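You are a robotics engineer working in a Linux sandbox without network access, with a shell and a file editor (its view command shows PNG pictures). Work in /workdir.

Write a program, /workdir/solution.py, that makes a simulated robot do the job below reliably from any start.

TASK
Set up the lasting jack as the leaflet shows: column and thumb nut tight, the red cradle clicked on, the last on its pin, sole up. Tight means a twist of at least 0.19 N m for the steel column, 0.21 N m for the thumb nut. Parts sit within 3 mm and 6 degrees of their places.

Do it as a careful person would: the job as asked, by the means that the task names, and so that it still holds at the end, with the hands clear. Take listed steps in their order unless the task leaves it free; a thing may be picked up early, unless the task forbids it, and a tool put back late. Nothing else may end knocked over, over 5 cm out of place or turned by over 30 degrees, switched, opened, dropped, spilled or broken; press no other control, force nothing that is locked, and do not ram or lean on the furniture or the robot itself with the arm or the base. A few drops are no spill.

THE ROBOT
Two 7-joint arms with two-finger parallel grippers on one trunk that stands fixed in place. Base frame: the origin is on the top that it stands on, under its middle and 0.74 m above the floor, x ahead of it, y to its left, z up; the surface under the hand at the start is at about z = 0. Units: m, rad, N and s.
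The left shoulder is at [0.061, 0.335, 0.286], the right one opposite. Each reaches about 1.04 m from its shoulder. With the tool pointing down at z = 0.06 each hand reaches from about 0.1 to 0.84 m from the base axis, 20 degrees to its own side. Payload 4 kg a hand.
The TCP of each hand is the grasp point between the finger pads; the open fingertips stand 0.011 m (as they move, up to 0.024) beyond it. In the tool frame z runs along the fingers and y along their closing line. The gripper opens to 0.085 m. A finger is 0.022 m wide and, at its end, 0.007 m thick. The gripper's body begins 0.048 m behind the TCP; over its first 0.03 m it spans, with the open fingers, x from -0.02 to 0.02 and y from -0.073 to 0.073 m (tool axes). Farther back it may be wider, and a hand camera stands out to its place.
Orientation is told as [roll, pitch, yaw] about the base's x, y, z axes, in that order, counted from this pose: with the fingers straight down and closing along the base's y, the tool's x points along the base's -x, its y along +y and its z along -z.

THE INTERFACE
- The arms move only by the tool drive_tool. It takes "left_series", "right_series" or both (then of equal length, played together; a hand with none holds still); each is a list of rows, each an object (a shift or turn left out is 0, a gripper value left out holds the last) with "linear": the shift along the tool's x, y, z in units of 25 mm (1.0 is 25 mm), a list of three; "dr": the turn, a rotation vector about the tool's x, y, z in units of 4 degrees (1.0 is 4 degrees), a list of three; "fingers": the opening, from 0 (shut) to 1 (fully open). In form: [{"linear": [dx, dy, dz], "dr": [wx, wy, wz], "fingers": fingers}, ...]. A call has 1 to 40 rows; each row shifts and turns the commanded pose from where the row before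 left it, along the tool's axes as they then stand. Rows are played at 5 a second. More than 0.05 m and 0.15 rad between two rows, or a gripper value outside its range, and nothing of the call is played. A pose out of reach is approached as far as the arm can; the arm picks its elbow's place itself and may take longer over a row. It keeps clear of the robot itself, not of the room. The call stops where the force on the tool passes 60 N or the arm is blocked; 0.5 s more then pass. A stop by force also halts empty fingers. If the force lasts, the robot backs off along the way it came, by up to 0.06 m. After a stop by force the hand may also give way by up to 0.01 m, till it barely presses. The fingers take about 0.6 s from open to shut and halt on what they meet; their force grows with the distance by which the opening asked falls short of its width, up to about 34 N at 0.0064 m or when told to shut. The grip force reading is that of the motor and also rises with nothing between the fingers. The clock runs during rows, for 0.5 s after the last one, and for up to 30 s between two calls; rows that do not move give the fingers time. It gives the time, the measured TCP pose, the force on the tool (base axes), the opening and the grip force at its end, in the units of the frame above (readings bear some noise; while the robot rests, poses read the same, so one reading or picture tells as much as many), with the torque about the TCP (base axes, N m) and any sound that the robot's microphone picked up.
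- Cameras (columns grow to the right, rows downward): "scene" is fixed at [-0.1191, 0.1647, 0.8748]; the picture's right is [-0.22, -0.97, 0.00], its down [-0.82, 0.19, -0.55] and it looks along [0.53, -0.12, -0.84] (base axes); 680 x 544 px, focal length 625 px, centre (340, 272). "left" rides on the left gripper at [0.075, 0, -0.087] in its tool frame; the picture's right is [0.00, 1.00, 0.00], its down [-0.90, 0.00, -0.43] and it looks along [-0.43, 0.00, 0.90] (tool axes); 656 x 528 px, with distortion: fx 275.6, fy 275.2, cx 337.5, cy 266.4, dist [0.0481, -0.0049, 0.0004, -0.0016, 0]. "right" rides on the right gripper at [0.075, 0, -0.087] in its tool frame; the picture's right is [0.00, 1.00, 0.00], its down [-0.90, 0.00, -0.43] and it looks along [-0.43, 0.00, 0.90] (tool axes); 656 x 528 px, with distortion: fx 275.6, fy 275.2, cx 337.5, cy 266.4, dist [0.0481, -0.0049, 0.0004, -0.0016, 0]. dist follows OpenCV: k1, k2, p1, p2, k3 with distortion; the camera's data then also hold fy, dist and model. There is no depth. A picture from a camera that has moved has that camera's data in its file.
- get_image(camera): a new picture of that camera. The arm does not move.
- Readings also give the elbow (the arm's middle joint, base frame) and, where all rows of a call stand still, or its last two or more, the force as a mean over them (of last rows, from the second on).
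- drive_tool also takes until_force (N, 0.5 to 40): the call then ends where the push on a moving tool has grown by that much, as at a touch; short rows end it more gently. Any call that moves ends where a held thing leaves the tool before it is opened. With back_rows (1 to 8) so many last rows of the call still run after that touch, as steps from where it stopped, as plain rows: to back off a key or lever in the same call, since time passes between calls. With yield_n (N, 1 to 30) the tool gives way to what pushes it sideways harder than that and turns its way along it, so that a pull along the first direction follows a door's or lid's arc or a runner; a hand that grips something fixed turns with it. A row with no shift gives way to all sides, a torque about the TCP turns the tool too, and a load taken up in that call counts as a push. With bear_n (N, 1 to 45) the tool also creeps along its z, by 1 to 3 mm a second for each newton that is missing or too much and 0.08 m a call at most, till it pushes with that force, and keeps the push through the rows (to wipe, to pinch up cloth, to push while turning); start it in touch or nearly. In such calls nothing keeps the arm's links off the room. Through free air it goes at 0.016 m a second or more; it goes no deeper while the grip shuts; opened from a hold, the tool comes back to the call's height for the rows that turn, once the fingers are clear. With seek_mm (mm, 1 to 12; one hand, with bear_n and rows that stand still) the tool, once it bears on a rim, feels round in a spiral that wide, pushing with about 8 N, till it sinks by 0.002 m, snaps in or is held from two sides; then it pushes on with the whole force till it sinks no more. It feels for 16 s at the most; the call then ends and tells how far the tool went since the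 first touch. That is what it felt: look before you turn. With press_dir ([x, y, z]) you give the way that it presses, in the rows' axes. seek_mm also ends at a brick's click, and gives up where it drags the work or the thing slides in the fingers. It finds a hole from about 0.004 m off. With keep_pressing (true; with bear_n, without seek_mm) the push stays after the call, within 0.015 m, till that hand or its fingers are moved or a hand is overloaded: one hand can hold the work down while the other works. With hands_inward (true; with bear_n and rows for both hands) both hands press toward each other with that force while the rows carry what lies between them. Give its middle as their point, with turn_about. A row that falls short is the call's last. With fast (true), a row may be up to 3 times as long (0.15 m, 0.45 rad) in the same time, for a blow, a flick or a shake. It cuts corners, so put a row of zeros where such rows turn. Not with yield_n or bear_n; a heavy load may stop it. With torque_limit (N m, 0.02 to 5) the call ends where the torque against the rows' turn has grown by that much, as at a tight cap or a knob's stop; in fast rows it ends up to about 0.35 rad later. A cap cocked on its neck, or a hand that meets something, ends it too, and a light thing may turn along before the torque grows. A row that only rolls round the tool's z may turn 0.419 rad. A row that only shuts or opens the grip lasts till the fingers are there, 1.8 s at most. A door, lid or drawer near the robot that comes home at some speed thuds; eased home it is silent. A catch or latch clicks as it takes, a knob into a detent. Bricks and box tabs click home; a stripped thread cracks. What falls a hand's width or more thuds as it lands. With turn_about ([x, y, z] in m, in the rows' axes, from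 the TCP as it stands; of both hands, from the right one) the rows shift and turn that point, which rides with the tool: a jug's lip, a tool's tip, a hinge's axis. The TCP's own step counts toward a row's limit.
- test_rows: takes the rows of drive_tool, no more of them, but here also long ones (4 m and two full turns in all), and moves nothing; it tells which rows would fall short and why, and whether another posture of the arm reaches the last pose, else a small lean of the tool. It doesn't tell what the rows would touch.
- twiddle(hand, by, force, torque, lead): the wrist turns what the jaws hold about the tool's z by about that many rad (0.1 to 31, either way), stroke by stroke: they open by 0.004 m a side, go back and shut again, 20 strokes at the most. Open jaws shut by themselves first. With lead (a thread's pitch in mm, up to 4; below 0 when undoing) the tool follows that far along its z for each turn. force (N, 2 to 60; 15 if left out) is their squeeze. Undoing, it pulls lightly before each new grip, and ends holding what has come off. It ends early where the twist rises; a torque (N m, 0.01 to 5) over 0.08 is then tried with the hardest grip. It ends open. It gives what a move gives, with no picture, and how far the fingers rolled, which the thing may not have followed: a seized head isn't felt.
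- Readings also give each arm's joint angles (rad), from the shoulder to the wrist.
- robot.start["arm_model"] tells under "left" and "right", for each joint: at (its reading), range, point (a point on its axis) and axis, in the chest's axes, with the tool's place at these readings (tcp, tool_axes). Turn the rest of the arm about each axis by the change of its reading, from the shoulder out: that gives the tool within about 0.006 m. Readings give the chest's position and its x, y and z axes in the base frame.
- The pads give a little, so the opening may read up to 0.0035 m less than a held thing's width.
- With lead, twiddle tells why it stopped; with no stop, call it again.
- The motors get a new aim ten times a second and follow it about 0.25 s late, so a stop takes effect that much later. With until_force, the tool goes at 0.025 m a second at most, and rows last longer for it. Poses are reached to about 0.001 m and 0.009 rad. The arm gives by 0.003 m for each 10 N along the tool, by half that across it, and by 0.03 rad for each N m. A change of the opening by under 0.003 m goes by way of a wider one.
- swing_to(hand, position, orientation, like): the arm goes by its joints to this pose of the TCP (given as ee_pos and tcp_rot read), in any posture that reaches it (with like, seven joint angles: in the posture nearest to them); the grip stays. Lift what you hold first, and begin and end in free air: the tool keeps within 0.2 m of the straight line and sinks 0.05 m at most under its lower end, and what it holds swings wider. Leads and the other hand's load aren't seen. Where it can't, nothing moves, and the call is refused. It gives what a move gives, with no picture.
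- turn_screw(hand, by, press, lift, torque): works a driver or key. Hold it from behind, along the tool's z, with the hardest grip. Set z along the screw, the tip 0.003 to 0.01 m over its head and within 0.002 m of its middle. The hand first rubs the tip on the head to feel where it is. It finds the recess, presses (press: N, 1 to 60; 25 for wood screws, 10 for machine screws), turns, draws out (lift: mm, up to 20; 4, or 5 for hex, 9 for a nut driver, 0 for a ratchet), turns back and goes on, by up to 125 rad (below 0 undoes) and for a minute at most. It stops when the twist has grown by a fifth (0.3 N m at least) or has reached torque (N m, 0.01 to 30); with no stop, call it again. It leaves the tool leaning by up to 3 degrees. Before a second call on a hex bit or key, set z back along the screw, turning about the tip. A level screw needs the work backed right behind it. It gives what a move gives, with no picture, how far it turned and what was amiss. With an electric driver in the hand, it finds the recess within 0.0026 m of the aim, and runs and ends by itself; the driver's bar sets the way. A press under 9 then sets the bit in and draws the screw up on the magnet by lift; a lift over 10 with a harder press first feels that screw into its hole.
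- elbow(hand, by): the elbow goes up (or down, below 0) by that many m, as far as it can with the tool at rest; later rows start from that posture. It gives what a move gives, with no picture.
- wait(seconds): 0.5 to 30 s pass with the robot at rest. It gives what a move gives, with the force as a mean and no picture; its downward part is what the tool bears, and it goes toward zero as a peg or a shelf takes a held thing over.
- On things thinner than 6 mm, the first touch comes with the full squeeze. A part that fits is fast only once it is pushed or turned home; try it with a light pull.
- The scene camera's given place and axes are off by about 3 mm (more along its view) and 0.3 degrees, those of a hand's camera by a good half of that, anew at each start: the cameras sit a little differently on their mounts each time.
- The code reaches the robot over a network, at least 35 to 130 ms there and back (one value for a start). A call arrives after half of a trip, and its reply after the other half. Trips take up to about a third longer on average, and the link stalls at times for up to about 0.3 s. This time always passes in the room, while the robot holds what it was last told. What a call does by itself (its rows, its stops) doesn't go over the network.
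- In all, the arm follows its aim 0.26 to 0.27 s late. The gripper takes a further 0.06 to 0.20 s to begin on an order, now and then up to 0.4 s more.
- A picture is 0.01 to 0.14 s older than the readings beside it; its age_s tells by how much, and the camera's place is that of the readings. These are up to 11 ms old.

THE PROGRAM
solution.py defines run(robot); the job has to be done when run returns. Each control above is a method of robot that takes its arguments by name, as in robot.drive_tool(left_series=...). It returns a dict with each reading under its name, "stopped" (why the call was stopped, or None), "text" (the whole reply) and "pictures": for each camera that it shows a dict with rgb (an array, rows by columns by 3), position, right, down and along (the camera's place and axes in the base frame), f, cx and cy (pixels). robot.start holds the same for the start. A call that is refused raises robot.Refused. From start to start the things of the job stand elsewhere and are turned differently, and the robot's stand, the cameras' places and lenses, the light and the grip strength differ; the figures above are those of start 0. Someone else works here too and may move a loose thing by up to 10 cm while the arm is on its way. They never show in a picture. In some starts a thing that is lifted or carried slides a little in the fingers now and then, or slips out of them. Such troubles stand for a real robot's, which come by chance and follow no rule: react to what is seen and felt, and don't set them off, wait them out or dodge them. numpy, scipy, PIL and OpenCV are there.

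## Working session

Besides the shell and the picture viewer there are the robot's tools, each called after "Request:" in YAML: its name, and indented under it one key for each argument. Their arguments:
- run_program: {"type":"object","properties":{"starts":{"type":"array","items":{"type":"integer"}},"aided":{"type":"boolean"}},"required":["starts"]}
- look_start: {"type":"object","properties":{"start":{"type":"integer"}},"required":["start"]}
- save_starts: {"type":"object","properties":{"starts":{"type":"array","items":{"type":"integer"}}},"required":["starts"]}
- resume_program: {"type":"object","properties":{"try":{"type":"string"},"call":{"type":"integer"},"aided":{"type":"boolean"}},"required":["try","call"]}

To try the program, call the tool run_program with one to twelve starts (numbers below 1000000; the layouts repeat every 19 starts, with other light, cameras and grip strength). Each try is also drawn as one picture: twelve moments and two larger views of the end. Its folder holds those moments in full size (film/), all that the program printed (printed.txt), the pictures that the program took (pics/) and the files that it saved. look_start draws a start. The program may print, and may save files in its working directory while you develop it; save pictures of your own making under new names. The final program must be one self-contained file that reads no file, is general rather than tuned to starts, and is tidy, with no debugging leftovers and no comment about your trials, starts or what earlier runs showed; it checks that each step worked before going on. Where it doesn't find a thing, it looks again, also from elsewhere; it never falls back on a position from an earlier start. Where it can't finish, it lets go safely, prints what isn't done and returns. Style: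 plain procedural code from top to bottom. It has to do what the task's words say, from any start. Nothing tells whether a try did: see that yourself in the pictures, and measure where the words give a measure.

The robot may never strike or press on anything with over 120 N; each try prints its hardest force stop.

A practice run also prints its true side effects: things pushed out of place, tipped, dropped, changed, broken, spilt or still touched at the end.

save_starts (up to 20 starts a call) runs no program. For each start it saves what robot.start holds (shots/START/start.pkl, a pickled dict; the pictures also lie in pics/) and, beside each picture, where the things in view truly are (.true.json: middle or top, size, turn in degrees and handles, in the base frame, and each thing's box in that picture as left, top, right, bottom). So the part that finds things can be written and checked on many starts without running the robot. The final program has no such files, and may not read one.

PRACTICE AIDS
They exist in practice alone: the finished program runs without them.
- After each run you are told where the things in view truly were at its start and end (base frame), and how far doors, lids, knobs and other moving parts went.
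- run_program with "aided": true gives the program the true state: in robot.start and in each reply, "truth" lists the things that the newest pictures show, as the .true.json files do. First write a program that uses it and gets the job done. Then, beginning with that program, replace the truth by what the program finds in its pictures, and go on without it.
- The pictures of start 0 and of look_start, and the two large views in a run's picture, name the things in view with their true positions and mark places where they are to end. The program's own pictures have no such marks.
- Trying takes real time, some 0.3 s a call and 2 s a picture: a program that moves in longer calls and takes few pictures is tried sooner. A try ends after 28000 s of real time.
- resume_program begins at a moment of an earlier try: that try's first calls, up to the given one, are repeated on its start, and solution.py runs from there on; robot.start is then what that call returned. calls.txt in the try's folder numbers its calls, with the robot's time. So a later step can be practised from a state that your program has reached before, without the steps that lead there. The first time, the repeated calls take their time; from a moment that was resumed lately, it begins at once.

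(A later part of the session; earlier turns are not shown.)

```bash
cd /workdir; cat src/d_look.py src/e_plan.py
```

```text
# ---------------------------------------------------------------- looking around

SURE = 0.36  # the agreement from which on a pose is believed
SIGHT = unit(np.array([-0.2, 0.0, 1.0]))  # in the tool frame: the middle of the view past the fingers


def leaning(azimuth, tilt, yaw):
    """A tool orientation: pointing down at this yaw, then tilted to point toward the azimuth."""
    return pose(turn=tilt * np.array([np.sin(azimuth), -np.cos(azimuth), 0])) @ spin(yaw) @ DOWN


ORIENTATIONS = [leaning(azimuth, tilt, yaw) for tilt in (0, 0.45, 0.9)
                for azimuth in np.arange(8 if tilt else 1) * np.pi / 4 for yaw in np.arange(12) * np.pi / 6]


def apart(A, B):
    """The angle between two orientations."""
    return np.arccos(np.clip((np.trace(A[:3, :3].T @ B[:3, :3]) - 1) / 2, -1, 1))


def ready(hand):
    """Opens this hand and gets the other arm out of the way, unless that holds a part."""
    if OTHER[hand] not in HELD:
        park(OTHER[hand])
    if opening(hand) < OPEN - 0.003:
        set_fingers(hand, OPEN)


def parked_arm(hand):
    return arm_balls(hand, PARKED, OPEN)


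def look(hand, target, distance, cost):
    """A list with a picture of the target from the cheapest orientation that is free to take, if there is one."""
    balls = obstacles(hand, other_arm=None if OTHER[hand] in HELD else parked_arm(OTHER[hand]))
    packed = pack(hand_boxes(OPEN))
    screens = balls[(np.linalg.norm(balls[:, :3] - target, axis=1) > 0.05) & (balls[:, 2] > 0.05)]
    for R in sorted(ORIENTATIONS, key=cost):
        sight = R[:3, :3] @ SIGHT
        T = pose(target - distance * sight) @ R @ pose(-CAMERA_AT)
        along = np.clip((target - screens[:, :3]) @ sight, 0, distance)
        if (np.linalg.norm(target - along[:, None] * sight - screens[:, :3], axis=1) - screens[:, 3]).min() < 0.015:
            continue
        for q in postures(hand, T, (0.0, 0.3, -0.3)):
            if T[2, 3] > 0.14 and arm_gap(hand, q, packed, balls) > 0.03:
                ready(hand)
                travel(hand, q)
                return [take_picture(hand)]
    return []


def look_again(target, distance, earlier):
    """A picture of the target from a direction unlike those of the earlier ones."""
    sights = [unit(target - camera_pose(picture)[:3, 3]) for picture in earlier]

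    def remoteness(hand):
        return (np.linalg.norm(target[:2] - ARM[hand]["shoulder"][:2])
                + 0.25 * (np.abs(joints(hand) - PARKED).max() < 0.15))

    for hand in sorted(HANDS, key=remoteness):
        pictures = look(hand, target, distance, lambda R: 0.3 * apart(R, tool(hand)) + 2 * R[2, 2] + sum(
            8 * max(0, 0.6 - np.linalg.norm(R[:3, :3] @ SIGHT - sight)) for sight in sights))
        if pictures:
            return pictures
    return []


def look_at_load(holder):
    """A list with a picture of a held part by the other hand, taken across the holder's own line of sight."""
    hand, T = OTHER[holder], tool(holder)
    target = centre(HELD[holder]["name"], held_pose(holder))
    own = unit(target - apply(T, CAMERA_AT))
    # The fingers hide a small part from their two sides.
    hiding = T[:3, 1] * (MODEL[HELD[holder]["name"]]["size"] < 0.1)
    return look(hand, target, 0.24, lambda R: abs(R[:3, :3] @ SIGHT @ own) + 0.6 * abs(R[:3, :3] @ SIGHT @ hiding)
                + 0.1 * apart(R, tool(hand)))


def overview(hand, shift=0.0):
    """Pictures of the whole bench from this hand, taken from well above all that can stand on it."""
    ready(hand)
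    pictures = []
    for eye, azimuth, tilt, yaw in (((0.48, 0.20, 0.50), -0.13, 0.64, np.pi), ((0.45, 0.14, 0.48), -0.5, 0.17, np.pi),
                                    ((0.30, 0.14, 0.50), -2.3, 0.15, np.pi), ((0.30, 0.27, 0.50), 1.6, 0.5, 4.2)):
        side = SIDE[hand]
        T = pose((eye[0] - shift, side * (eye[1] - shift), eye[2])) @ leaning(side * azimuth, tilt, side * yaw)
        for q in postures(hand, T @ pose(-CAMERA_AT)):
            travel(hand, q)
            pictures.append(take_picture(hand))
            break
    return pictures


def calibrate(pictures):
    """Fits the plate's pose and the cameras' mounts together."""
    cameras = HANDS + ("scene",)

    def mount(x, camera):
        return pose(*x[3 + 6 * cameras.index(camera):][:6].reshape(2, 3))

    def plate(x):
        return WHERE["plate"] @ pose((x[0], x[1], 0), (0, 0, x[2]))

    spread = np.r_[0.005, 0.005, 0.03, np.repeat([0.002, 0.003, 0.002, 0.003, 0.004, 0.006], 3)]
    x = fit_edges("plate", pictures, lambda x, p: inverse(p["place"] @ mount(x, p["camera"])) @ plate(x),
                  spread, (8, 5, 3, 2, 1.5, 1.5))
    WHERE["plate"] = plate(x)
    MOUNT.update({camera: mount(x, camera) for camera in cameras})


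def find_workplace():
    """Finds the plate, the leaflet and the bench's edges and calibrates the cameras; gives the pictures taken."""
    park("left")
    pictures = [take_picture("scene")]
    for shift in (0.0, 0.06, -0.04):
        pictures += overview("right", shift) + overview("left", shift)
        T, worth = find("plate", pictures)
        if worth < 0.3:
            continue
        WHERE["plate"] = T
        if not map_bench(pictures):
            continue
        heading, close = np.arctan2(T[1, 0], T[0, 0]), []
        for hand in HANDS:
            for distance, tilt, yaw in ((0.27, 0, -np.pi / 2), (0.3, 0.45, np.pi), (0.27, 0, np.pi / 2)):
                wanted = leaning(-SIDE[hand] * np.pi / 2, tilt, heading + yaw)
                close += look(hand, apply(T, PLATE_TOP * UP), distance, lambda R: apart(R, wanted))
        pictures += close
        calibrate(pictures)
        if agreement("plate", WHERE["plate"], close) > SURE:
            return pictures
        MOUNT.clear()
    raise Trouble("the plate and the leaflet were not both found")


def survey():
    """Finds out where everything stands."""
    for hand in HANDS:
        glide(hand, raised(tool(hand), max(0.0, 0.36 - tool(hand)[2, 3])), 0.04)
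    pictures = find_workplace()
    for name in ("last", "cradle", "slide", "column", "nut", "pin", "spacer", "holder"):
        T, worth = find(name, pictures)
        if worth > SURE:
            WHERE[name] = T
        elif name in ORDER:
            MISSING[name] = (WHERE["plate"] if T is None else T)[:3, 3]


def lose(name):
    MISSING[name] = centre(name, WHERE.pop(name)) * (1, 1, 0)


def in_full_view(name, picture):
    """Whether the picture shows the part's place from near by, with nothing in front of it."""
    view, distance = inverse(camera_pose(picture)), gap(camera_pose(picture), WHERE[name])
    at = pixels(picture, apply(view @ WHERE[name], MODEL[name]["cloud"]))
    others = np.vstack([apply(view @ T, MODEL[other]["cloud"]) for other, T in WHERE.items() if other != name])
    others = pixels(picture, others[np.linalg.norm(others, axis=1) < distance])
    covered = np.all((others > at.min(0)) & (others < at.max(0)), axis=1).any()
    return distance < 0.45 and shown(picture, at).mean() > 0.9 and not covered


def review(pictures, but):
    """Notes the loose parts that the pictures no longer show at their places."""
    for name in ORDER:
        if name in WHERE and name not in DONE and name != but and len(SETBACKS) < 4:
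            matches = [colour_match(name, picture, *probes(name, WHERE[name], picture)[:2])
                       for picture in pictures if in_full_view(name, picture)]
            if matches and max(matches) < 0.1:
                lose(name)


def on_its_way(name, pictures):
    """The part's likeliest pose on the line along which it is fitted, and how well that agrees."""
    views, best = best_views(centre(name, seat(name)), pictures, 3), (seat(name), 0.0)
    for height in np.arange(0, ENTRY[name] + 0.002, 0.004):
        T = refine(name, raised(seat(name), height), views, (4e-4, 4e-4, 0.004, 0.005, 0.005, 0.03), (3, 2, 1.5))
        worth = agreement(name, T, views)
        if worth > best[1] + 0.04:
            best = (T, worth)
    return best


def search(name):
    """Looks for a part where it was last known, from several sides, and then all over the bench."""
    rests, pictures, near = resting_poses(name), [], MISSING[name]
    for stage in range(9):
        if stage in (4, 6):
            pictures += overview(HANDS[stage == 6], 0.03)
        else:
            pictures += look_again(near + 0.02 * UP, 0.4 if stage == 2 else 0.3, pictures[-3:])
        T, worth = max(find(name, pictures, rests), on_its_way(name, pictures), key=lambda f: f[1])
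        if worth < 0.22:
            continue
        near = centre(name, T) * (1, 1, 0)
        views = [p for p in best_views(centre(name, T), pictures, 3) if gap(camera_pose(p), T) < 0.45]
        if len(views) > 1:
            level, free = best_fit(name, T, views), best_fit(name, T, views, LOOSE)
            T, worth = free if free[1] > level[1] + 0.06 else level
            if worth > (0.5 if stage < 3 else SURE):
                WHERE[name] = T
                del MISSING[name]
                review(pictures, name)
                return
    raise Trouble(f"the {name} was not found")


# ---------------------------------------------------------------- planning grasps

# Where a part can be gripped (mm): the point between the pads, the axis they close along (None: any
# across a round part), its width there, how far the fingertips go past the point, and a cost.
# Grips that cost less than 1 also serve for fitting the part.
GRIPS = {
    "column": [((0, 0, 60), None, 33, 13, 0), ((0, 0, 40), None, 32, 12, 1), ((0, 0, 27), None, 32, 12, 1),
               ((0, 0, 37.5), 2, 75, 12, 3)],
    "pin": [((0, 0, 41), None, 9.4, 10.5, 0), ((0, 0, 8), None, 11.4, 6, 1), ((0, 0, 24), None, 25, 5, 1.5),
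            ((0, 0, 26), 2, 52, 7, 3)],
    "slide": [((-35, 0, 92), 0, 18, 12, 0), ((-35, 0, 92), 1, 18, 12, 0.9), ((-35, 0, 45), 1, 18, 8, 1.5),
              ((-35, 0, 45), 0, 18, 8, 1.5), ((-5, 0, 5), 1, 30, 4, 2), ((-5, 0, 5), 2, 10, 10, 2)],
    "spacer": [((0, 0, 4.5), None, 26, 3, 0), ((0, 0, 4.5), 2, 9, 8, 3)],
    "nut": [((0, 0, 12), None, 32, 7, 0), ((0, 0, 9), 2, 18, 8, 3)],
    "cradle": [((0, 0, 9), 0, 22, 7, 0), ((0, 0, 11), 1, 58, 7, 0.9), ((0, 23, 10), 0, 22, 5, 2),
               ((0, -23, 10), 0, 22, 5, 2), ((0, 0, 8), 2, 16, 8, 2)],
    "last": [((-16, 0, 9), 1, 55, 9, 0), ((-44, 0.4, 9), 1, 54, 9, 0.3), ((36, 0.8, 9), 1, 66, 8, 2),
             ((-30, 0, 33), 2, 66, 12, 1), ((-52, 0, 33), 2, 66, 12, 1), ((46, 1.4, 15), 2, 31, 12, 2)],
}
TILTS = ((0, 0.1, -0.1, 0.2, -0.2), (0.35, -0.35), (0.5, -0.5, 0.65, -0.65), (0.8, -0.8), (1.0, -1.0), (1.2, -1.2))
HOVER = 0.09  # how far back from a part the hand waits and looks
PLAY = 0.014  # how much wider than a part the fingers stand beside it


def grips(name, T, tilts=(0,)):
    """Ways to take the part as it lies at T, with the tool tilted by these angles from upright."""
    found, floor = [], apply(T, MODEL[name]["vertices"])[:, 2].min()
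    for point, axis, width, past, cost in GRIPS[name]:
        point, width = apply(T, np.array(point) / 1000), width / 1000
        lever = np.linalg.norm((point - centre(name, T))[:2])
        if axis is not None:
            lines = [T[:3, axis], -T[:3, axis]]
        elif abs(T[2, 2]) > 0.95:
            lines = [(T @ turn)[:3, 1] for turn in symmetries(name)]
        else:
            lines = [side * unit(np.cross(T[:3, 2], UP)) for side in (1, -1)]
        for line, tilt in product(lines, tilts):
            if abs(line[2]) > 0.6:
                continue
            along = pose(turn=tilt * line)[:3, :3] @ unit(line * line[2] - UP)
            if tilt == 0 and abs(along @ T[:3, 2]) > 0.9:
                along = T[:3, 2] * np.sign(along @ T[:3, 2])
            lowest = point[2] - 0.011 * abs(np.cross(line, along)[2]) - (width / 2 + 0.015) * abs(line[2])
            deepest = min(past / 1000, (lowest - floor - 0.0025) / -along[2])
            for reach, extra in ((deepest, 0), (deepest - 0.005, 1.5)):
                if reach > (0.0015 if extra else -0.005 * abs(tilt)):
                    grasp = inverse(T) @ pointing(point + along * (reach - fingertip(width)), along, line)
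                    found.append(dict(name=name, grasp=grasp, width=width, play=PLAY, fits=cost < 1,
                                      cost=cost + extra + 0.8 * (tilt != 0) + 2 * abs(tilt) + 40 * lever))
    return found


def variants(grip, T):
    """The grip, and for tight places the same with less play and off to either side along the pads."""
    aside = unit(np.cross((T @ grip["grasp"])[:3, 1], UP)) @ T[:3, :3]
    narrow = dict(grip, play=PLAY / 2, cost=grip["cost"] + 1)
    return [grip, narrow] + [dict(narrow, grasp=pose(shift * aside) @ grip["grasp"], fits=False)
                             for shift in (0.006, -0.006)]


def spread_for(grip):
    return min(OPEN, grip["width"] + grip["play"])


def spread_hand(grip):
    return pack(hand_boxes(spread_for(grip)))


def reach_in(hand, goal, grip, balls, then=()):
    """A posture from which the hand can go straight in to this pose and on, or None."""
    for back in (HOVER, HOVER + 0.05, HOVER - 0.03):
        for q in islice(postures(hand, backed(goal, back)), 3):
            if (arm_gap(hand, q, pack(hand_boxes(OPEN)), balls) > 0.012
                    and drivable(hand, q, [goal, *then], spread_hand(grip), balls, 0.0015) is not None):
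                return q
    return None


def effort(hand, q):
    """How awkward a posture is to take; after setbacks, chance has a say, so that other ways get tried."""
    cramped = np.maximum(0, np.abs(q) - (ARM[hand]["range"][:, 1] - 0.25)).sum()
    return (0.25 * np.abs(q - joints(hand)) @ (1, 1, 1, 1, 0.5, 0.5, 0.3) + 0.3 * abs(q[2]) + 3 * cramped
            + 0.4 * RANDOM.random() * max(0, len(SETBACKS) - 1))


def picks(name, T, suits, count, levels=TILTS):
    """Yields ways to lift the part from T with a grip that suits: hand, grip and the posture to begin in."""
    own = as_balls(apply(T, MODEL[name]["cloud"]))
    balls = {hand: obstacles(hand, (name,), parked_arm(OTHER[hand])) for hand in HANDS}
    for tilts in levels:
        rated = []
        for plain in grips(name, T, tilts):
            for grip in variants(plain, T):
                goal = T @ grip["grasp"]
                room = box_gap(goal, spread_hand(grip), balls["left"])
                if room > 0.0015 and box_gap(goal, pack(hand_boxes(grip["width"] + 0.004)), own) > 0:
                    rated += [(grip["cost"] + effort(hand, q) + 300 * max(0, 0.01 - room), hand, grip)
                              for hand in HANDS for q in islice(postures(hand, goal), 1)]
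                if not -0.009 < room < 0.004:
                    break
        ways = ((hand, grip, reach_in(hand, T @ grip["grasp"], grip, balls[hand], [raised(T @ grip["grasp"], 0.04)]))
                for _, hand, grip in sorted(rated, key=lambda r: r[0]) if suits(hand, grip))
        yield from islice((way for way in islice(ways, 24) if way[2] is not None), count)


def remembering(test):
    """A test of a hand with a grip, made to remember its answers; turns of a round part make no difference."""
    known = {}

    def remembered(hand, grip):
        rows = grip["grasp"][2:3] if MODEL[grip["name"]]["round"] else grip["grasp"][:3]
        key = (hand, grip["width"], grip["play"], grip["fits"], *np.round(rows * (1, 1, 1, 5), 2).ravel())
        if key not in known:
            known[key] = bool(test(hand, grip))
        return known[key]

    return remembered


def fitting(hand, grip):
    """How this hand can bring the part it holds so to its seat: the seat, a posture and the stroke for screwing."""
    name, grasp = grip["name"], grip["grasp"]
    if not grip["fits"] or (seat(name) @ grasp)[2, 2] > (-0.997 if name in THREAD else -0.88):
        return None
    balls = obstacles(hand, (name,), parked_arm(OTHER[hand]))
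    seats = [seat(name) @ turn for turn in symmetries(name)]
    room = np.array([box_gap(T @ grasp, spread_hand(grip), balls) for T in seats])
    for steps in (8, 6, 5, 4, 3) if name in THREAD else (0,):
        stroke, rated = steps * np.pi / 12, []
        for k, T in enumerate(seats):
            least = room[np.arange(k - steps, k + 1)].min()
            if least > (0.004 if steps else 0.0015):
                rated += [(effort(hand, q) + 300 * max(0, 0.008 - least), k, q)
                          for q in islice(postures(hand, raised(T, ENTRY[name] + 0.04) @ grasp), 2)]
        for _, k, q in sorted(rated, key=lambda r: r[0])[:12]:
            goal = seats[k] @ grasp
            moves = [goal, goal @ spin(stroke / 2), goal @ spin(stroke), backed(goal @ spin(stroke), HOVER)]
            if drivable(hand, q, moves, spread_hand(grip), balls, 0.0015) is not None:
                return seats[k], q, stroke
    return None


def takes_beside(grip, T):
    """The best grips for the part standing at T which the other hand can take while it is held with this grip."""
    giving = [hand_balls(backed(grip["grasp"], back), grip["width"] + PLAY * share)
              for back, share in ((0, 0), (0, 1), (0.015, 1), (0.04, 1))]

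    def clear(take):
        shut = pack(hand_boxes(take["width"]))
        return (all(box_gap(backed(take["grasp"], back), spread_hand(take), giving[0]) > 0.003
                    for back in (0, 0.015, 0.04))
                and all(box_gap(take["grasp"], shut, balls) > 0.003 for balls in giving)
                and box_gap(backed(take["grasp"], HOVER), pack(hand_boxes(OPEN)), giving[0]) > 0.012)

    return [take for take in grips(grip["name"], T) if take["fits"] and clear(take)]


def meeting(giver, grip, takes):
    """Where the other hand can take the part over with one of these grips: both postures and its grip, or None."""
    name, taker, grasp = grip["name"], OTHER[giver], grip["grasp"]
    around = {hand: obstacles(hand, (name,), np.empty((0, 4))) for hand in HANDS}
    loaded = pack(hand_boxes(grip["width"]) + part_boxes(name, grasp))
    giving, spread = hand_balls(grasp, grip["width"]), pack(hand_boxes(OPEN))
    takes = sorted(takes, key=lambda t: t["cost"] - 100 * box_gap(t["grasp"], pack(hand_boxes(t["width"])), giving))

    def waiting(hand, T):
        return [q for q in islice(postures(hand, backed(T, HOVER)), 1) if arm_gap(hand, q, spread, around[hand]) > 0.025]

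    places = product((0.28, 0.37, 0.46), (0, 0.1, -0.1, 0.2, -0.2), (0.21, 0.3, 0.4, 0.5))
    for place in sorted(places, key=lambda p: abs(p[0] - 0.37) + abs(p[1]) + 2 * p[2]) if takes else []:
        rated = []
        for take, roll in product(takes[:3], (0.1, 0.8, -0.8, 1.4, -1.4, 3.0, 2.4, -2.4)):
            # The two tools come from the sides, and from ahead or above where they are not opposed.
            a, b = grasp[:3, 2], take["grasp"][:3, 2]
            across = unit(a - b)
            common = unit(a + b) if a @ b > -0.98 else unit(np.cross(across, grasp[:3, 1]))
            wanted = np.array([0, -SIDE[giver], 0]), np.array([np.sin(roll), 0, -np.cos(roll)])
            T = pointing(place, *wanted) @ inverse(pointing(MODEL[name]["centre"], across, common))
            rated += [(take["cost"] + effort(giver, q) + effort(taker, other), T, q, take)
                      for q in waiting(giver, T @ grasp) for other in waiting(taker, T @ take["grasp"])]
        for _, T, q, take in sorted(rated, key=lambda r: r[0])[:4]:
            q = drivable(giver, q, [T @ grasp], loaded, obstacles(giver, (name,), parked_arm(taker)), 0.025)
            if q is not None:
                balls = obstacles(taker, (name,), arm_balls(giver, q, grip["width"]))
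                q_take = reach_in(taker, T @ take["grasp"], take, balls)
                if q_take is not None:
                    return q, q_take, take
    return None


def free_spots(near, count):
    """Places on the bench with room for any part, the handiest first."""
    balls = np.vstack([stand_balls()] + [as_balls(apply(T, MODEL[n]["cloud"][::3])) for n, T in WHERE.items()])
    balls = balls[balls[:, 2] < 0.3]
    rated, spots = [], []
    for x, y in product(np.arange(0.1, 0.7, 0.03), np.arange(-0.6, 0.61, 0.03)):
        spot = np.array([x, y, 0])
        room = (np.hypot(balls[:, 0] - x, balls[:, 1] - y) - balls[:, 3]).min()
        if room > 0.05 and on_bench(spot, 0.1):
            rated.append((0.3 * np.linalg.norm(spot - near * (1, 1, 0)) + np.hypot(x - 0.36, y)
                          - 4 * min(room, 0.11), spot))
    for _, spot in sorted(rated, key=lambda r: r[0]):
        if len(spots) < count and all(np.linalg.norm(spot - other) > 0.07 for other in spots):
            spots.append(spot)
    return spots


def release_height(grip, rest):
    """How far above the bench the part, turned to rest in this way, has to be let go for the hand to stay clear."""
    return max(0.0, 0.002 - lowest_point(rest @ grip["grasp"], spread_hand(grip), ROOM["planes"][0]))


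def can_rest(grip, rest):
    return release_height(grip, rest) < (0.008 if grip["name"] == "spacer" else 0.0005)


def putting(hand, grip, near, rest, useful=lambda T: True, spots=8):
    """Where this hand can put down the part that it holds so: its pose and a posture, or None."""
    name, grasp = grip["name"], grip["grasp"]
    balls = obstacles(hand, (name,), parked_arm(OTHER[hand]))
    loaded = pack(hand_boxes(spread_for(grip)) + part_boxes(name, grasp))
    for spot in free_spots(near, spots) if can_rest(grip, rest) else []:
        rated = []
        for yaw in np.arange(12) * np.pi / 6:
            T = pose(spot + release_height(grip, rest) * UP) @ spin(yaw) @ pose(-centre(name, rest) * (1, 1, 0)) @ rest
            if box_gap(T @ grasp, loaded, balls) > 0.02:
                rated += [(effort(hand, q), T, q) for q in islice(postures(hand, raised(T, 0.04) @ grasp), 1)]
        for _, T, q in sorted(rated, key=lambda r: r[0])[:2]:
            moves = [T @ grasp, backed(T @ grasp, HOVER)]
            if drivable(hand, q, moves, spread_hand(grip), balls, 0.0015) is not None and useful(T):
                return T, q
    return None


def lowered(name, T):
    """The pose brought over the origin and down till the part touches the bench."""
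    R = pose(turn=T[:3, :3])
    return raised(R, -apply(R, MODEL[name]["vertices"])[:, 2].min())


def nudging(name):
    """How shut fingers can push a part that no hand can take into the open: hand, posture and poses, or None."""
    T, shut = WHERE[name], pack(hand_boxes(0.0))
    cloud, middle, body = apply(T, MODEL[name]["cloud"]), centre(name, T), pack(part_boxes(name, np.eye(4)))
    balls = {hand: obstacles(hand, (name,), parked_arm(OTHER[hand])) for hand in HANDS}
    rated = []
    for heading, aside in product(np.arange(16) * np.pi / 8, (0, 0.007, -0.007)):
        way, across = spin(heading)[:3, 0], spin(heading)[:3, 1]
        rooms = [box_gap(pose(far * way) @ T, body, balls["left"]) for far in (0, 0.02, 0.04, 0.06)]
        if min(rooms) < min(0, rooms[0]) - 0.004 or not on_bench(middle + 0.06 * way, 0.08):
            continue
        tip = middle + (((cloud - middle) @ way).min() - 0.017) * way + aside * across
        for R in ORIENTATIONS[:108]:
            tip[2] = cloud[:, 2].min() + 0.003 + 0.014 * np.hypot(*R[:2, 2])
            start = pose(tip) @ backed(R, fingertip(0.0))
            room = min(box_gap(pose(far * way) @ start, shut, balls["left"]) for far in (0, 0.035, 0.07))
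            if room > 0.002 and box_gap(start, shut, as_balls(cloud)) > 0.002:
                cost = R[2, 2] * 3 + 40 * abs(aside) - 40 * rooms[-1] - 50 * min(room, 0.01) + 0.5 * RANDOM.random()
                rated.append((cost, [start, pose(0.07 * way) @ start, backed(pose(0.065 * way) @ start, HOVER)]))
    for (_, poses), hand in product(sorted(rated, key=lambda r: r[0])[:200], HANDS):
        for q in islice(postures(hand, backed(poses[0], HOVER)), 2):
            if drivable(hand, q, poses, shut, balls[hand], 0.0015) is not None:
                return dict(hand=hand, q=q, nudge=poses)
    return None


def plan_for(name):
    """The simplest plan that gets the part on; where it is hemmed in, one that moves a neighbour or nudges it.

    A plan tells the hand, grip and posture with which a part is picked up; under "takes" the grips with
    one of which the other hand takes it over; and under "rest" how it is then put down for another go.
    """
    def fitting_takes(hand, grip):
        return [take for take in takes_beside(grip, seat(name)) if can_fit(OTHER[hand], take)]

    def standing_takes(_, grip):
        return takes_beside(grip, np.eye(4))

    can_fit = remembering(fitting)
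    can_pass = remembering(lambda hand, grip: meeting(hand, grip, fitting_takes(hand, grip)))
    can_right = remembering(lambda hand, grip: meeting(hand, grip, standing_takes(hand, grip)))

    def straight(T):
        """Picking the part up so that it can be fitted as it is held."""
        for hand, grip, q in picks(name, T, can_fit, 1, TILTS[:2]):
            return dict(hand=hand, grip=grip, q=q)

    def passing(T):
        """Passing it to the other hand, which takes it the way it is fitted."""
        for hand, grip, q in picks(name, T, can_pass, 1, TILTS[:3]):
            return dict(hand=hand, grip=grip, q=q, takes=fitting_takes(hand, grip))

    def moving(T):
        """Putting it down the right way up where it is easier to take."""
        useful = passing if name == "last" else straight
        for hand, grip, q in picks(name, T, lambda _, grip: can_rest(grip, np.eye(4)), 2):
            if putting(hand, grip, T[:3, 3], np.eye(4), useful):
                return dict(hand=hand, grip=grip, q=q, rest=np.eye(4), useful=useful)

    def righting(T):
        """Passing it to the other hand, which puts it down the right way up."""
        for hand, grip, q in picks(name, T, can_right, 1, TILTS[:3]) if T[2, 2] < 0.9 else []:
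            return dict(hand=hand, grip=grip, q=q, takes=standing_takes(hand, grip), rest=np.eye(4))

    def clearing(T, part=name):
        """Putting a part down in the open as it lay."""
        for hand, grip, q in picks(part, T, lambda *_: True, 3):
            if putting(hand, grip, T[:3, 3], lowered(part, T)):
                return dict(hand=hand, grip=grip, q=q, rest=lowered(part, T))

    turning = (passing, moving) if name == "last" else (moving, passing)
    for make in (straight, *turning, righting, clearing):
        plan = make(WHERE[name])
        if plan:
            return plan
    distances = {other: np.linalg.norm(centre(other, WHERE[other]) - centre(name, WHERE[name])) - MODEL[other]["size"] / 2
                 for other in ORDER if other in WHERE and other not in DONE and other != name}
    for other in sorted(distances, key=distances.get):
        plan = distances[other] < 0.11 and clearing(WHERE[other], other)
        if plan:
            return plan
    plan = nudging(name)
    if plan is None:
        raise Trouble(f"no hand can take the {name} as it lies")
    return plan
```

```bash
cd /workdir; cat src/f_job.py; cat dev/tail.py
```

```text
# ---------------------------------------------------------------- handling the parts

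def go_in(hand, goal, grip):
    """Brings the open fingers round a part, gently."""
    set_fingers(hand, spread_for(grip))
    if not (settle(hand, backed(goal, 0.035), 0.001) and settle(hand, goal, 0.0006)):
        glide(hand, backed(goal, HOVER))
        raise Trouble(f"the fingers met something on their way to the {grip['name']}")


def close_on(hand, grip, T):
    """Shuts the fingers on the part at T and notes how they hold it."""
    set_fingers(hand, 0)
    found = opening(hand)
    if not -0.006 < found - grip["width"] < 0.003 + 0.08 * grip["width"]:
        set_fingers(hand, spread_for(grip))
        glide(hand, backed(tool(hand), HOVER))
        raise Trouble(f"the fingers closed to {found * 1000:.0f} mm, which is not the {grip['name']}")
    # The pads turn and centre the part; only what lies along them stays as it was.
    off = inverse(T @ grip["grasp"]) @ tool(hand)
    along_pads = pose(off[:3, 3] * (1, 0, 1), turn_between(np.eye(4), off) * (0, 1, 0))
    HELD[hand] = dict(grip, grasp=grip["grasp"] @ along_pads)


def rise(hand, most=0.2):
    """Lifts the hand straight up until it and its load are clear of their neighbours."""
    T, q, balls, packed = tool(hand), joints(hand), obstacles(hand), carried_boxes(hand)
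    height = 0.04
    for higher in np.arange(0.04, most, 0.02):
        q = drivable(hand, q, [raised(T, higher)], packed, balls, -1)
        if q is None:
            break
        height = higher
        if arm_gap(hand, q, packed, balls) > 0.022:
            break
    lift(hand, height)


def lift(hand, height):
    """Lifts the held part, but leaves it where it is if it is caught."""
    stopped = glide(hand, raised(tool(hand), height), until_force=14)
    check_hold(hand)
    if stopped:
        name = HELD[hand]["name"]
        let_go(hand)
        raise Trouble(f"the {name} did not come free")


def pick_up(hand, grip, q):
    """Lifts a part after a last look at it and at its neighbours."""
    name = grip["name"]
    ready(hand)
    travel(hand, q)
    picture = take_picture(hand)
    T, worth = best_fit(name, WHERE[name], [picture])
    shifted = gap(T, WHERE[name]) > 0.004 or apart(T, WHERE[name]) > 0.1
    if worth < (0.5 if shifted else 0.42 if len(SETBACKS) < 3 else 0.3):
        lose(name)
    else:
        WHERE[name] = T
    review([picture], name)
    if shifted or MISSING:
        raise Trouble(f"the {' and the '.join(MISSING) or name} did not lie as expected")
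    try:
        go_in(hand, T @ grip["grasp"], grip)
        close_on(hand, grip, T)
    except Trouble:
        lose(name)
        raise
    del WHERE[name]
    rise(hand)


def check_grasp(hand, others=(), doubt=False):
    """Looks whether the part has slid in the fingers; one camera judges depth poorly, so in doubt two are used."""
    name, axes = HELD[hand]["name"], tool(hand)[:3, :3]
    pictures = [take_picture(hand), *others]
    check_hold(hand)
    before = held_pose(hand)
    spread = (0.005, 0.002, 0.005, 0.08, 0.1, 0.05) if name == "last" else (0.004, 0.0003, 0.004, 0.01, 0.06, 0.01)

    def change(T, picture):
        view = inverse(camera_pose(picture))
        places = [pixels(picture, apply(view @ pose_, MODEL[name]["skin"])) for pose_ in (before, T)]
        return np.linalg.norm(places[0] - places[1], axis=1).mean()

    if not others:
        after, worth = best_fit(name, before, pictures, spread, axes)
        if not doubt and name not in ("slide", "last") and worth > 0.45 and change(after, pictures[0]) < 2.5:
            return
        pictures += look_at_load(hand)
        park(OTHER[hand])
    after, worth = best_fit(name, before, pictures, spread, axes)
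    for swivel in (0.25, -0.25, 0.5, -0.5, 0.8, -0.8, 1.2, -1.2) if worth < 0.45 else ():
        turned = tool(hand) @ pose(turn=(0, swivel, 0)) @ inverse(HELD[hand]["grasp"])
        after, worth = max((after, worth), best_fit(name, turned, pictures, spread, axes), key=lambda f: f[1])
    if len(pictures) > 1 and worth > SURE and (name == "last" or change(after, pictures[0]) > 2.5
                                              or change(after, pictures[1]) > 1.2):
        HELD[hand]["grasp"] = inverse(after) @ tool(hand)


def let_go(hand):
    """Opens the fingers a little and draws the hand back."""
    WHERE[HELD[hand]["name"]] = held_pose(hand)
    set_fingers(hand, spread_for(HELD.pop(hand)))
    glide(hand, backed(tool(hand), HOVER))


def put_down(hand, rest=np.eye(4), useful=lambda T: True):
    """Sets the held part on a free place of the bench, resting in this way if it can."""
    park(OTHER[hand])
    grip = HELD[hand]
    name, near = grip["name"], tool(hand)[:3, 3]
    others = resting_poses(name) + [lowered(name, held_pose(hand))]
    found = putting(hand, grip, near, rest, useful)
    found = found or next(filter(None, (putting(hand, grip, near, other, spots=20) for other in others)), None)
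    if found is None:
        raise Trouble(f"there is no place to put the {name} down")
    T, q = found
    travel(hand, q)
    check_grasp(hand)
    if settle(hand, raised(T, 0.012) @ grip["grasp"], 0.001):
        glide(hand, raised(T, -0.006) @ grip["grasp"], 0.002, until_force=4)
    check_hold(hand)
    let_go(hand)
    WHERE[name] = pose(WHERE[name][:3, 3] * (1, 1, 0)) @ lowered(name, T)


def pass_over(giver, takes):
    """Hands the held part to the other hand, which takes it with one of these grips."""
    taker, name = OTHER[giver], HELD[giver]["name"]
    found = meeting(giver, HELD[giver], takes)
    if found is None:
        raise Trouble(f"there is no room to pass the {name} from hand to hand")
    q_give, q_take, take = found
    travel(giver, q_give)
    if opening(taker) < OPEN - 0.003:
        set_fingers(taker, OPEN)
    travel(taker, q_take)
    check_grasp(giver, [take_picture(taker)])
    T = held_pose(giver)
    go_in(taker, T @ take["grasp"], take)
    check_hold(giver)
    close_on(taker, take, T)
    set_fingers(giver, spread_for(HELD.pop(giver)))
    glide(giver, backed(tool(giver), HOVER))
    check_grasp(taker, [take_picture(giver)])
    park(giver)


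def nudge(name, hand, q, poses):
    """Pushes a part along the bench with shut fingers and looks where it has come to lie."""
    ready(hand)
    set_fingers(hand, 0)
    travel(hand, q)
    start, end, away = poses
    if settle(hand, start, 0.001):
        glide(hand, end, until_force=6)
    glide(hand, pose(tool(hand)[:3, 3] - end[:3, 3]) @ away)
    lose(name)
    search(name)


def fetch(name):
    """Gets the part into a hand that can fit it, and tells which."""
    for _ in range(5):
        plan = plan_for(name)
        hand = plan["hand"]
        if "nudge" in plan:
            nudge(name, hand, plan["q"], plan["nudge"])
            continue
        pick_up(hand, plan["grip"], plan["q"])
        if "takes" in plan:
            pass_over(hand, plan["takes"])
            hand = OTHER[hand]
        if "rest" not in plan:
            return hand
        put_down(hand, plan["rest"], plan.get("useful", lambda T: True))
    raise Trouble(f"the {name} could not be brought into a hand the right way")


def free_hands():
    """After a setback: puts down what is still held, and opens and lifts the empty hands."""
    for hand in sorted(HANDS, key=HELD.__contains__):
        check_hold(hand)
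        if hand in HELD:
            put_down(hand)
        elif tool(hand)[2, 3] < 0.3:
            set_fingers(hand, max(opening(hand), 0.03))
            goal = raised(tool(hand), max(0.0, 0.2 - tool(hand)[2, 3]))
            if drivable(hand, joints(hand), [goal], carried_boxes(hand), obstacles(hand), 0.002) is not None:
                glide(hand, goal)


# ---------------------------------------------------------------- fitting the parts

def off_seat(name, T):
    """How far a pose is beside and above the part's seat, and by what angle it is turned from it."""
    shift = centre(name, T) - centre(name, seat(name))
    if MODEL[name]["round"]:
        angle = np.arccos(np.clip(T[2, 2], -1, 1))
    else:
        angle = min(apart(T, seat(name) @ turn) for turn in symmetries(name))
    return np.linalg.norm(shift[:2]), shift[2], angle


def started(name, T, height):
    """Whether the part at T is in line with its seat and less than this height above it."""
    beside, above, angle = off_seat(name, T)
    return beside < 0.0025 and -0.004 < above < height and angle < 0.08


def insert(hand, target):
    """Lowers the held part onto its stud or into its hole, as far as it slides."""
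    name, planned = HELD[hand]["name"], tool(hand)
    stop = THREAD[name][0] if name in THREAD else 0.0
    enough = ENTRY[name] - 0.002 if name == "cradle" else stop + 0.0015

    def above():
        check_hold(hand)
        return off_seat(name, held_pose(hand))[1]

    for width in (0, 3, 5, 7):
        check_grasp(hand, doubt=width > 0)
        grasp = HELD[hand]["grasp"]
        if apart(target @ grasp, planned) > 0.25:
            raise Trouble(f"the {name} has turned in the fingers")
        if settle(hand, raised(target, ENTRY[name] + 0.004) @ grasp):
            glide(hand, raised(target, stop - 0.003) @ grasp, 0.003, until_force=4)
        if above() > enough and (width or above() < ENTRY[name] - 0.003):
            drive(hand, [{}] * 10, bear_n=10, seek_mm=max(width, 2), press_dir=(-tool(hand)[2, :3]).tolist())
            check_grasp(hand)
        if above() < enough + 0.001:
            return
        lift(hand, max(0.01, ENTRY[name] + 0.025 - above()))
    raise Trouble(f"the {name} did not go onto its place")


def take_in_place(name):
    """Grips a part that already sits on its stud or peg; gives the hand, its pose at the seat and the stroke."""
    for hand, grip in product(HANDS, grips(name, seat(name))[:1]):
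        found = fitting(hand, grip)
        if found:
            target, q, stroke = found
            ready(hand)
            travel(hand, q)
            T = raised(target, off_seat(name, WHERE[name])[1])
            go_in(hand, T @ grip["grasp"], grip)
            close_on(hand, grip, T)
            del WHERE[name]
            return hand, target, stroke
    raise Trouble(f"no hand can reach the {name} on the jack")


def screw_down(hand, target, stroke):
    """Screws the held part home stroke by stroke; tells whether it bore the twist that counts as tight."""
    grip = HELD[hand]
    travel_left, pitch, tight = THREAD[grip["name"]]
    start = pointing(np.r_[target[:2, 3], tool(hand)[2, 3]], -UP, unit(tool(hand)[:3, 1] * (1, 1, 0)))
    lowest = start[2, 3] - min(travel_left, max(0.0, off_seat(grip["name"], held_pose(hand))[1]) + 0.001)
    snug = 0.12  # a twist that the free thread doesn't take

    def twist():
        check_hold(hand)
        return READ[hand + "_ft_torque"][2]

    def reach_back():
        here = tool(hand)
        back = rows_between(here, here @ spin(turn_between(here, start)[2]), turn_step=0.4)
        drive(hand, [{"fingers": spread_for(grip) / OPEN}] + back + [{}] * 2)
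        glide(hand, start)

    def run_down():
        """A quick stroke; tells whether it met resistance."""
        reach_back()
        end = backed(start, -0.0005 - pitch * stroke / (2 * np.pi)) @ spin(stroke)
        rows = [{"fingers": 0}] + rows_between(start, end, turn_step=0.35) + [{}]
        stopped = drive(hand, rows, torque_limit=0.25)["stopped"]
        start[2, 3] = max(lowest, start[2, 3] - pitch * abs(turn_between(start, tool(hand))[2]) / (2 * np.pi))
        return twist() > snug or stopped

    def tighten():
        """A stroke in small steps, from which the hand doesn't spring back; gives the most twist read at rest."""
        reach_back()
        set_fingers(hand, 0)
        most = 0.0
        for _ in range(9):
            if most < tight + 0.12:
                drive(hand, rows_between(start, start @ spin(0.085), turn_step=0.045) + [{}])
                most = max(most, twist())
        return most

    borne = []
    for _ in range(int(1.5 * travel_left / pitch * 2 * np.pi / stroke) + 6):
        if borne and borne[-1] > snug or run_down():
            borne.append(tighten())
            if max(borne) > tight + 0.12 or sum(most > snug for most in borne) > 4:
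                break
    return max(borne, default=0) > tight + 0.05


def press_home(hand):
    """Presses the held cradle down until it clicks; tells whether it did or holds against a light pull."""
    for force in (10, 18, 26):
        if not {"snap", "click"} & set(HEARD):
            drive(hand, [{}] * 6, bear_n=force, press_dir=(-tool(hand)[2, :3]).tolist())
    if {"snap", "click"} & set(HEARD):
        return True
    glide(hand, raised(tool(hand), 0.004), until_force=2.5)
    held = glide(hand, raised(tool(hand), 0.004), 0.001, until_force=2.5)
    return bool(held)


def confirm(name, hand):
    """Checks in pictures that the part sits at its place."""
    set_fingers(hand, OPEN)
    pictures = [take_picture(hand)]
    for _ in range(3):
        T, worth = on_its_way(name, pictures)
        if worth > SURE and started(name, T, 0.0025):
            return
        pictures += look_again(centre(name, seat(name)), 0.25, pictures)
    lose(name)
    raise Trouble(f"the {name} is not seen at its place")


def fit(name):
    """Does one step of the leaflet and checks it."""
    HEARD.clear()
    for lost in sorted(MISSING, key=lambda other: other != name):
        search(lost)
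    fastened = name in THREAD or name == "cradle"
    if not fastened and started(name, WHERE[name], 0.0025):
        return
    if fastened and started(name, WHERE[name], ENTRY[name] - 0.001):
        hand, target, stroke = take_in_place(name)
    else:
        hand = fetch(name)
        found = fitting(hand, HELD[hand])
        if found is None:
            raise Trouble(f"the {hand} hand cannot bring the {name} to its place")
        target, q, stroke = found
        travel(hand, q)
        insert(hand, target)
    try:
        fast = screw_down(hand, target, stroke) if name in THREAD else not fastened or press_home(hand)
    finally:
        if hand in HELD:
            let_go(hand)
    WHERE[name] = seat(name)
    confirm(name, hand)
    if not fast:
        raise Trouble(f"the {name} is not fast yet")


def assemble():
    """Works through the steps in their order, with fresh attempts where one fails."""
    for name in ORDER:
        SETBACKS.clear()
        while name not in DONE:
            try:
                if SETBACKS:
                    free_hands()
                fit(name)
                WHERE[name] = seat(name)
                DONE.append(name)
            except Trouble as trouble:
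                print(f"Setback: {trouble}.")
                SETBACKS.append(trouble)
                if len(SETBACKS) > 15:
                    raise


def withdraw():
    """Leaves nothing in the hands and takes both arms away from the work."""
    for step, *arguments in ((free_hands,), (free_hands,), (park, "left"), (park, "right")):
        try:
            if step is park or HELD:
                step(*arguments)
        except Trouble as trouble:
            print(f"While withdrawing: {trouble}.")


def run(robot):
    for state in (READ, MOUNT, ROOM, WHERE, HELD, MISSING, DONE, SETBACKS):
        state.clear()
    LINK["robot"] = robot
    READ.update(robot.start)
    learn_arms(robot.start)
    ROOM["planes"] = np.array([np.r_[UP, 0]])
    try:
        survey()
        assemble()
    except Trouble as trouble:
        print(f"Giving up: {trouble}.")
    withdraw()
    missing = [name for name in ORDER if name not in DONE]
    print(f"Not done: {', '.join(missing)}." if missing else "The jack is set up.")


# ================================================================ DEV LOGGING
import pickle as _pk, time as _tm, traceback as _tb, copy as _cp
_F = open('log.txt', 'w'); _N = [0, 0]; _TRUE = {}
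_NAMES = {'brass pin':'pin','toe slide':'slide','black spacer':'spacer','green last':'last','steel column':'column','thumb nut':'nut','toe cradle':'cradle','pin holder':'holder','leaflet':'leaflet'}
np.set_printoptions(precision=3, suppress=True, linewidth=220)
def _log(*a):
    _F.write(' '.join(str(x) for x in a) + '\n'); _F.flush()
def _mm(v): return '[' + ' '.join('%.1f' % (x * 1000) for x in v) + ']'
def _dg(v): return '[' + ' '.join('%.1f' % np.degrees(x) for x in v) + ']'
def _P(T): return 'None' if T is None else _mm(T[:3, 3]) + ' tilt %.1f yaw %.1f' % (np.degrees(np.arccos(np.clip(T[2, 2], -1, 1))), np.degrees(np.arctan2(T[1, 0], T[0, 0])))
def _vs(name, T):
    t = _TRUE.get(name)
    if t is None or T is None: return ''
    V = MODEL[name]['vertices']; c = apply(T, (V.max(0) + V.min(0)) / 2)
    return ' | err ' + _mm(c - t['centre']) + ' true tilt %s yaw %s' % (t.get('tilt'), t.get('yaw'))
_call0 = call
def call(control, **k):
    try: r = _call0(control, **k)
    except Trouble as e:
        _N[1] += 0; _log('   REFUSED', control, e); raise
    _N[1] += 1
    h = k.get('hand') or k.get('camera') or ('left' if 'left_series' in k else 'right')
    if r.get('truth'):
        tr = r['truth']; tr = tr['things'] if isinstance(tr, dict) else tr
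        for t in tr: _TRUE[_NAMES.get(t['name'], t['name'])] = t
    o = {a: b for a, b in k.items() if a not in ('left_series', 'right_series', 'hand', 'camera', 'position', 'orientation', 'like')}
    s = '   #%d %.1f %s %s%s' % (_N[1], READ['clock'], control[:5], h[0], len(k.get(h + '_series', ())) or '')
    if h in HANDS and control != 'get_image':
        s += ' p%s r%s F%s T%s w%.1f g%.0f' % (_mm(r[h + '_ee_pos']), _dg(r[h + '_tcp_rot']), r[h + '_contact_force'], r[h + '_ft_torque'], r[h + '_grip_width'] * 1000, r[h + '_grip_force'])
    extra = {a: b for a, b in r.items() if not a.startswith(('left', 'right', 'chest')) and a not in ('clock', 'stopped', 'text', 'pictures', 'truth')}
    _log(s, o or '', extra or '', ('STOP ' + str(r['stopped'])[:110]) if r['stopped'] else '')
    if 'seek_mm' in k or 'bear_n' in k or extra: _log('      TEXT', [l for l in r['text'].split('\n') if not l.startswith(('left', 'right', 'chest', 'clock'))][:4])
    if control == 'get_image':
        p = r['pictures'][k['camera']]
        _pk.dump({**p, 'rgb': cv2.imencode('.png', p['rgb'])[1], 'cam': k['camera'], 'read': {a: b for a, b in READ.items() if a.startswith(('left', 'right'))}, 'truth': r.get('truth'), 'call': _N[1],
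                  'state': _cp.deepcopy(dict(MOUNT=MOUNT, ROOM=ROOM, WHERE=WHERE, HELD=HELD, MISSING=MISSING, DONE=DONE))}, open('v%03d.pkl' % _N[0], 'wb'))
        _log('      PIC v%03d' % _N[0]); _N[0] += 1
    return r
def _wrap(name, after=None, before=None):
    if name not in globals(): return
    f = globals()[name]
    def safe(fn, *a):
        try: return fn(*a)
        except Exception as e: return 'LOGERR %r' % e
    def g(*a, **k):
        if before: _log('>', name, safe(before, *a), k or '')
        t0 = _tm.process_time()
        try: r = f(*a, **k)
        except Trouble as e:
            if before or not getattr(e, 'seen', 0): _log('!!', name, 'TROUBLE', e)
            e.seen = 1; raise
        if after: _log('<', name, safe(after, r, *a), 'cpu %.1f' % (_tm.process_time() - t0))
        return r
    globals()[name] = g
def _plan(r, name, *a):
    if 'nudge' in r: return 'NUDGE %s %s -> %s' % (r['hand'], _P(r['nudge'][0]), _P(r['nudge'][1]))
    return name + ' ' + ('None' if r is None else '%s %s %s w%.0f tilt %.0f q %s' % (r['grip']['name'], [k for k in r if k in ('takes', 'rest', 'useful')], r['hand'], r['grip']['width'] * 1000, np.degrees(np.arccos(np.clip(-(WHERE.get(name, np.eye(4)) @ r['grip']['grasp'])[2, 2], -1, 1))), r['q']))
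_wrap('find', lambda r, n, *a: '%s %s %.2f%s' % (n, _P(r[0]), r[1], _vs(n, r[0])))
_wrap('calibrate', lambda r, p: _P(WHERE['plate']) + ' agr %.2f ' % agreement('plate', WHERE['plate'], p[-6:]) + ' '.join(c + _mm(M[:3, 3]) + _dg(turn_between(np.eye(4), M)) for c, M in MOUNT.items()))
_wrap('map_bench', lambda r, p: '%s leaflet %s' % (ROOM['bench'].ravel(), _P(WHERE.get('leaflet'))))
_wrap('plan_for', _plan)
_G0 = {}
def _g0(h, *a): _G0[h] = HELD[h]['grasp']; return h + ' ' + HELD[h]['name']
def _ab(h): return 'off seat %s' % _mm(off_seat(HELD[h]['name'], held_pose(h))) if h in HELD else ''
_wrap('check_grasp', lambda r, h, *a: 'part moved in tool axes %s %s%s -> %s' % (_mm(apply(inverse(HELD[h]['grasp']), MODEL[HELD[h]['name']]['centre']) - apply(inverse(_G0[h]), MODEL[HELD[h]['name']]['centre'])), _dg(turn_between(_G0[h], HELD[h]['grasp'])), _vs(HELD[h]['name'], held_pose(h)), _P(held_pose(h))), _g0)
_wrap('close_on', lambda r, h, g, T: '%s w %.1f %s%s' % (g['name'], opening(h) * 1000, _P(T), _vs(g['name'], T)))
_wrap('pick_up', lambda r, h, g, q: '%s missing %s' % (g['name'], list(MISSING)), lambda h, g, q: '%s %s %s' % (h, g['name'], _P(WHERE[g['name']])))
_wrap('search', lambda r, n: n + _P(WHERE.get(n)) + _vs(n, WHERE.get(n)), lambda n: n)
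_wrap('insert', lambda r, h, t: _ab(h), lambda h, t: h + ' ' + _P(t))
_wrap('screw_down', lambda r, h, *a: '%s %s' % (r, _ab(h)), lambda h, t, s: '%.2f' % s)
_wrap('press_home', lambda r, h, *a: '%s %s' % (r, _ab(h)))
_wrap('on_its_way', lambda r, n, *a: '%s %.2f off seat %s%s' % (n, r[1], _mm(off_seat(n, r[0])), _vs(n, r[0])))
_wrap('look_at_load', lambda r, h: len(r))
_wrap('lose', lambda r, n: n)
_bf0 = best_fit
def best_fit(name, T, pictures, *a, **k):
    r = _bf0(name, T, pictures, *a, **k)
    import sys
    if sys._getframe(1).f_code.co_name in ('pick_up', 'check_grasp', 'search'): _log('  fit', name, '%.2f moved' % r[1], _mm(centre(name, r[0]) - centre(name, T)), '%.1f' % np.degrees(apart(T, r[0])), _vs(name, r[0]))
    return r
_wrap('fitting', None); _wrap('travel', None); _wrap('go_in', None)
_wrap('put_down', lambda r, *a: '', lambda h, *a: h)
_wrap('pass_over', lambda r, *a: '', lambda h, *a: h)
_wrap('take_in_place', lambda r, *a: '', lambda h, *a: h)
_wrap('free_hands', lambda r, *a: '', lambda *a: '')
_wrap('fit', lambda r, n: n, lambda n: '=========== ' + n)
_run0 = run
def run(robot):
    _pk.dump({k: v for k, v in robot.start.items() if k != 'pictures'}, open('start.pkl', 'wb'))
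    try: _run0(robot)
    except Exception:
        _log(_tb.format_exc()); print(_tb.format_exc()[-400:])
    _log('END', READ['clock'], 'cpu', _tm.process_time())
```

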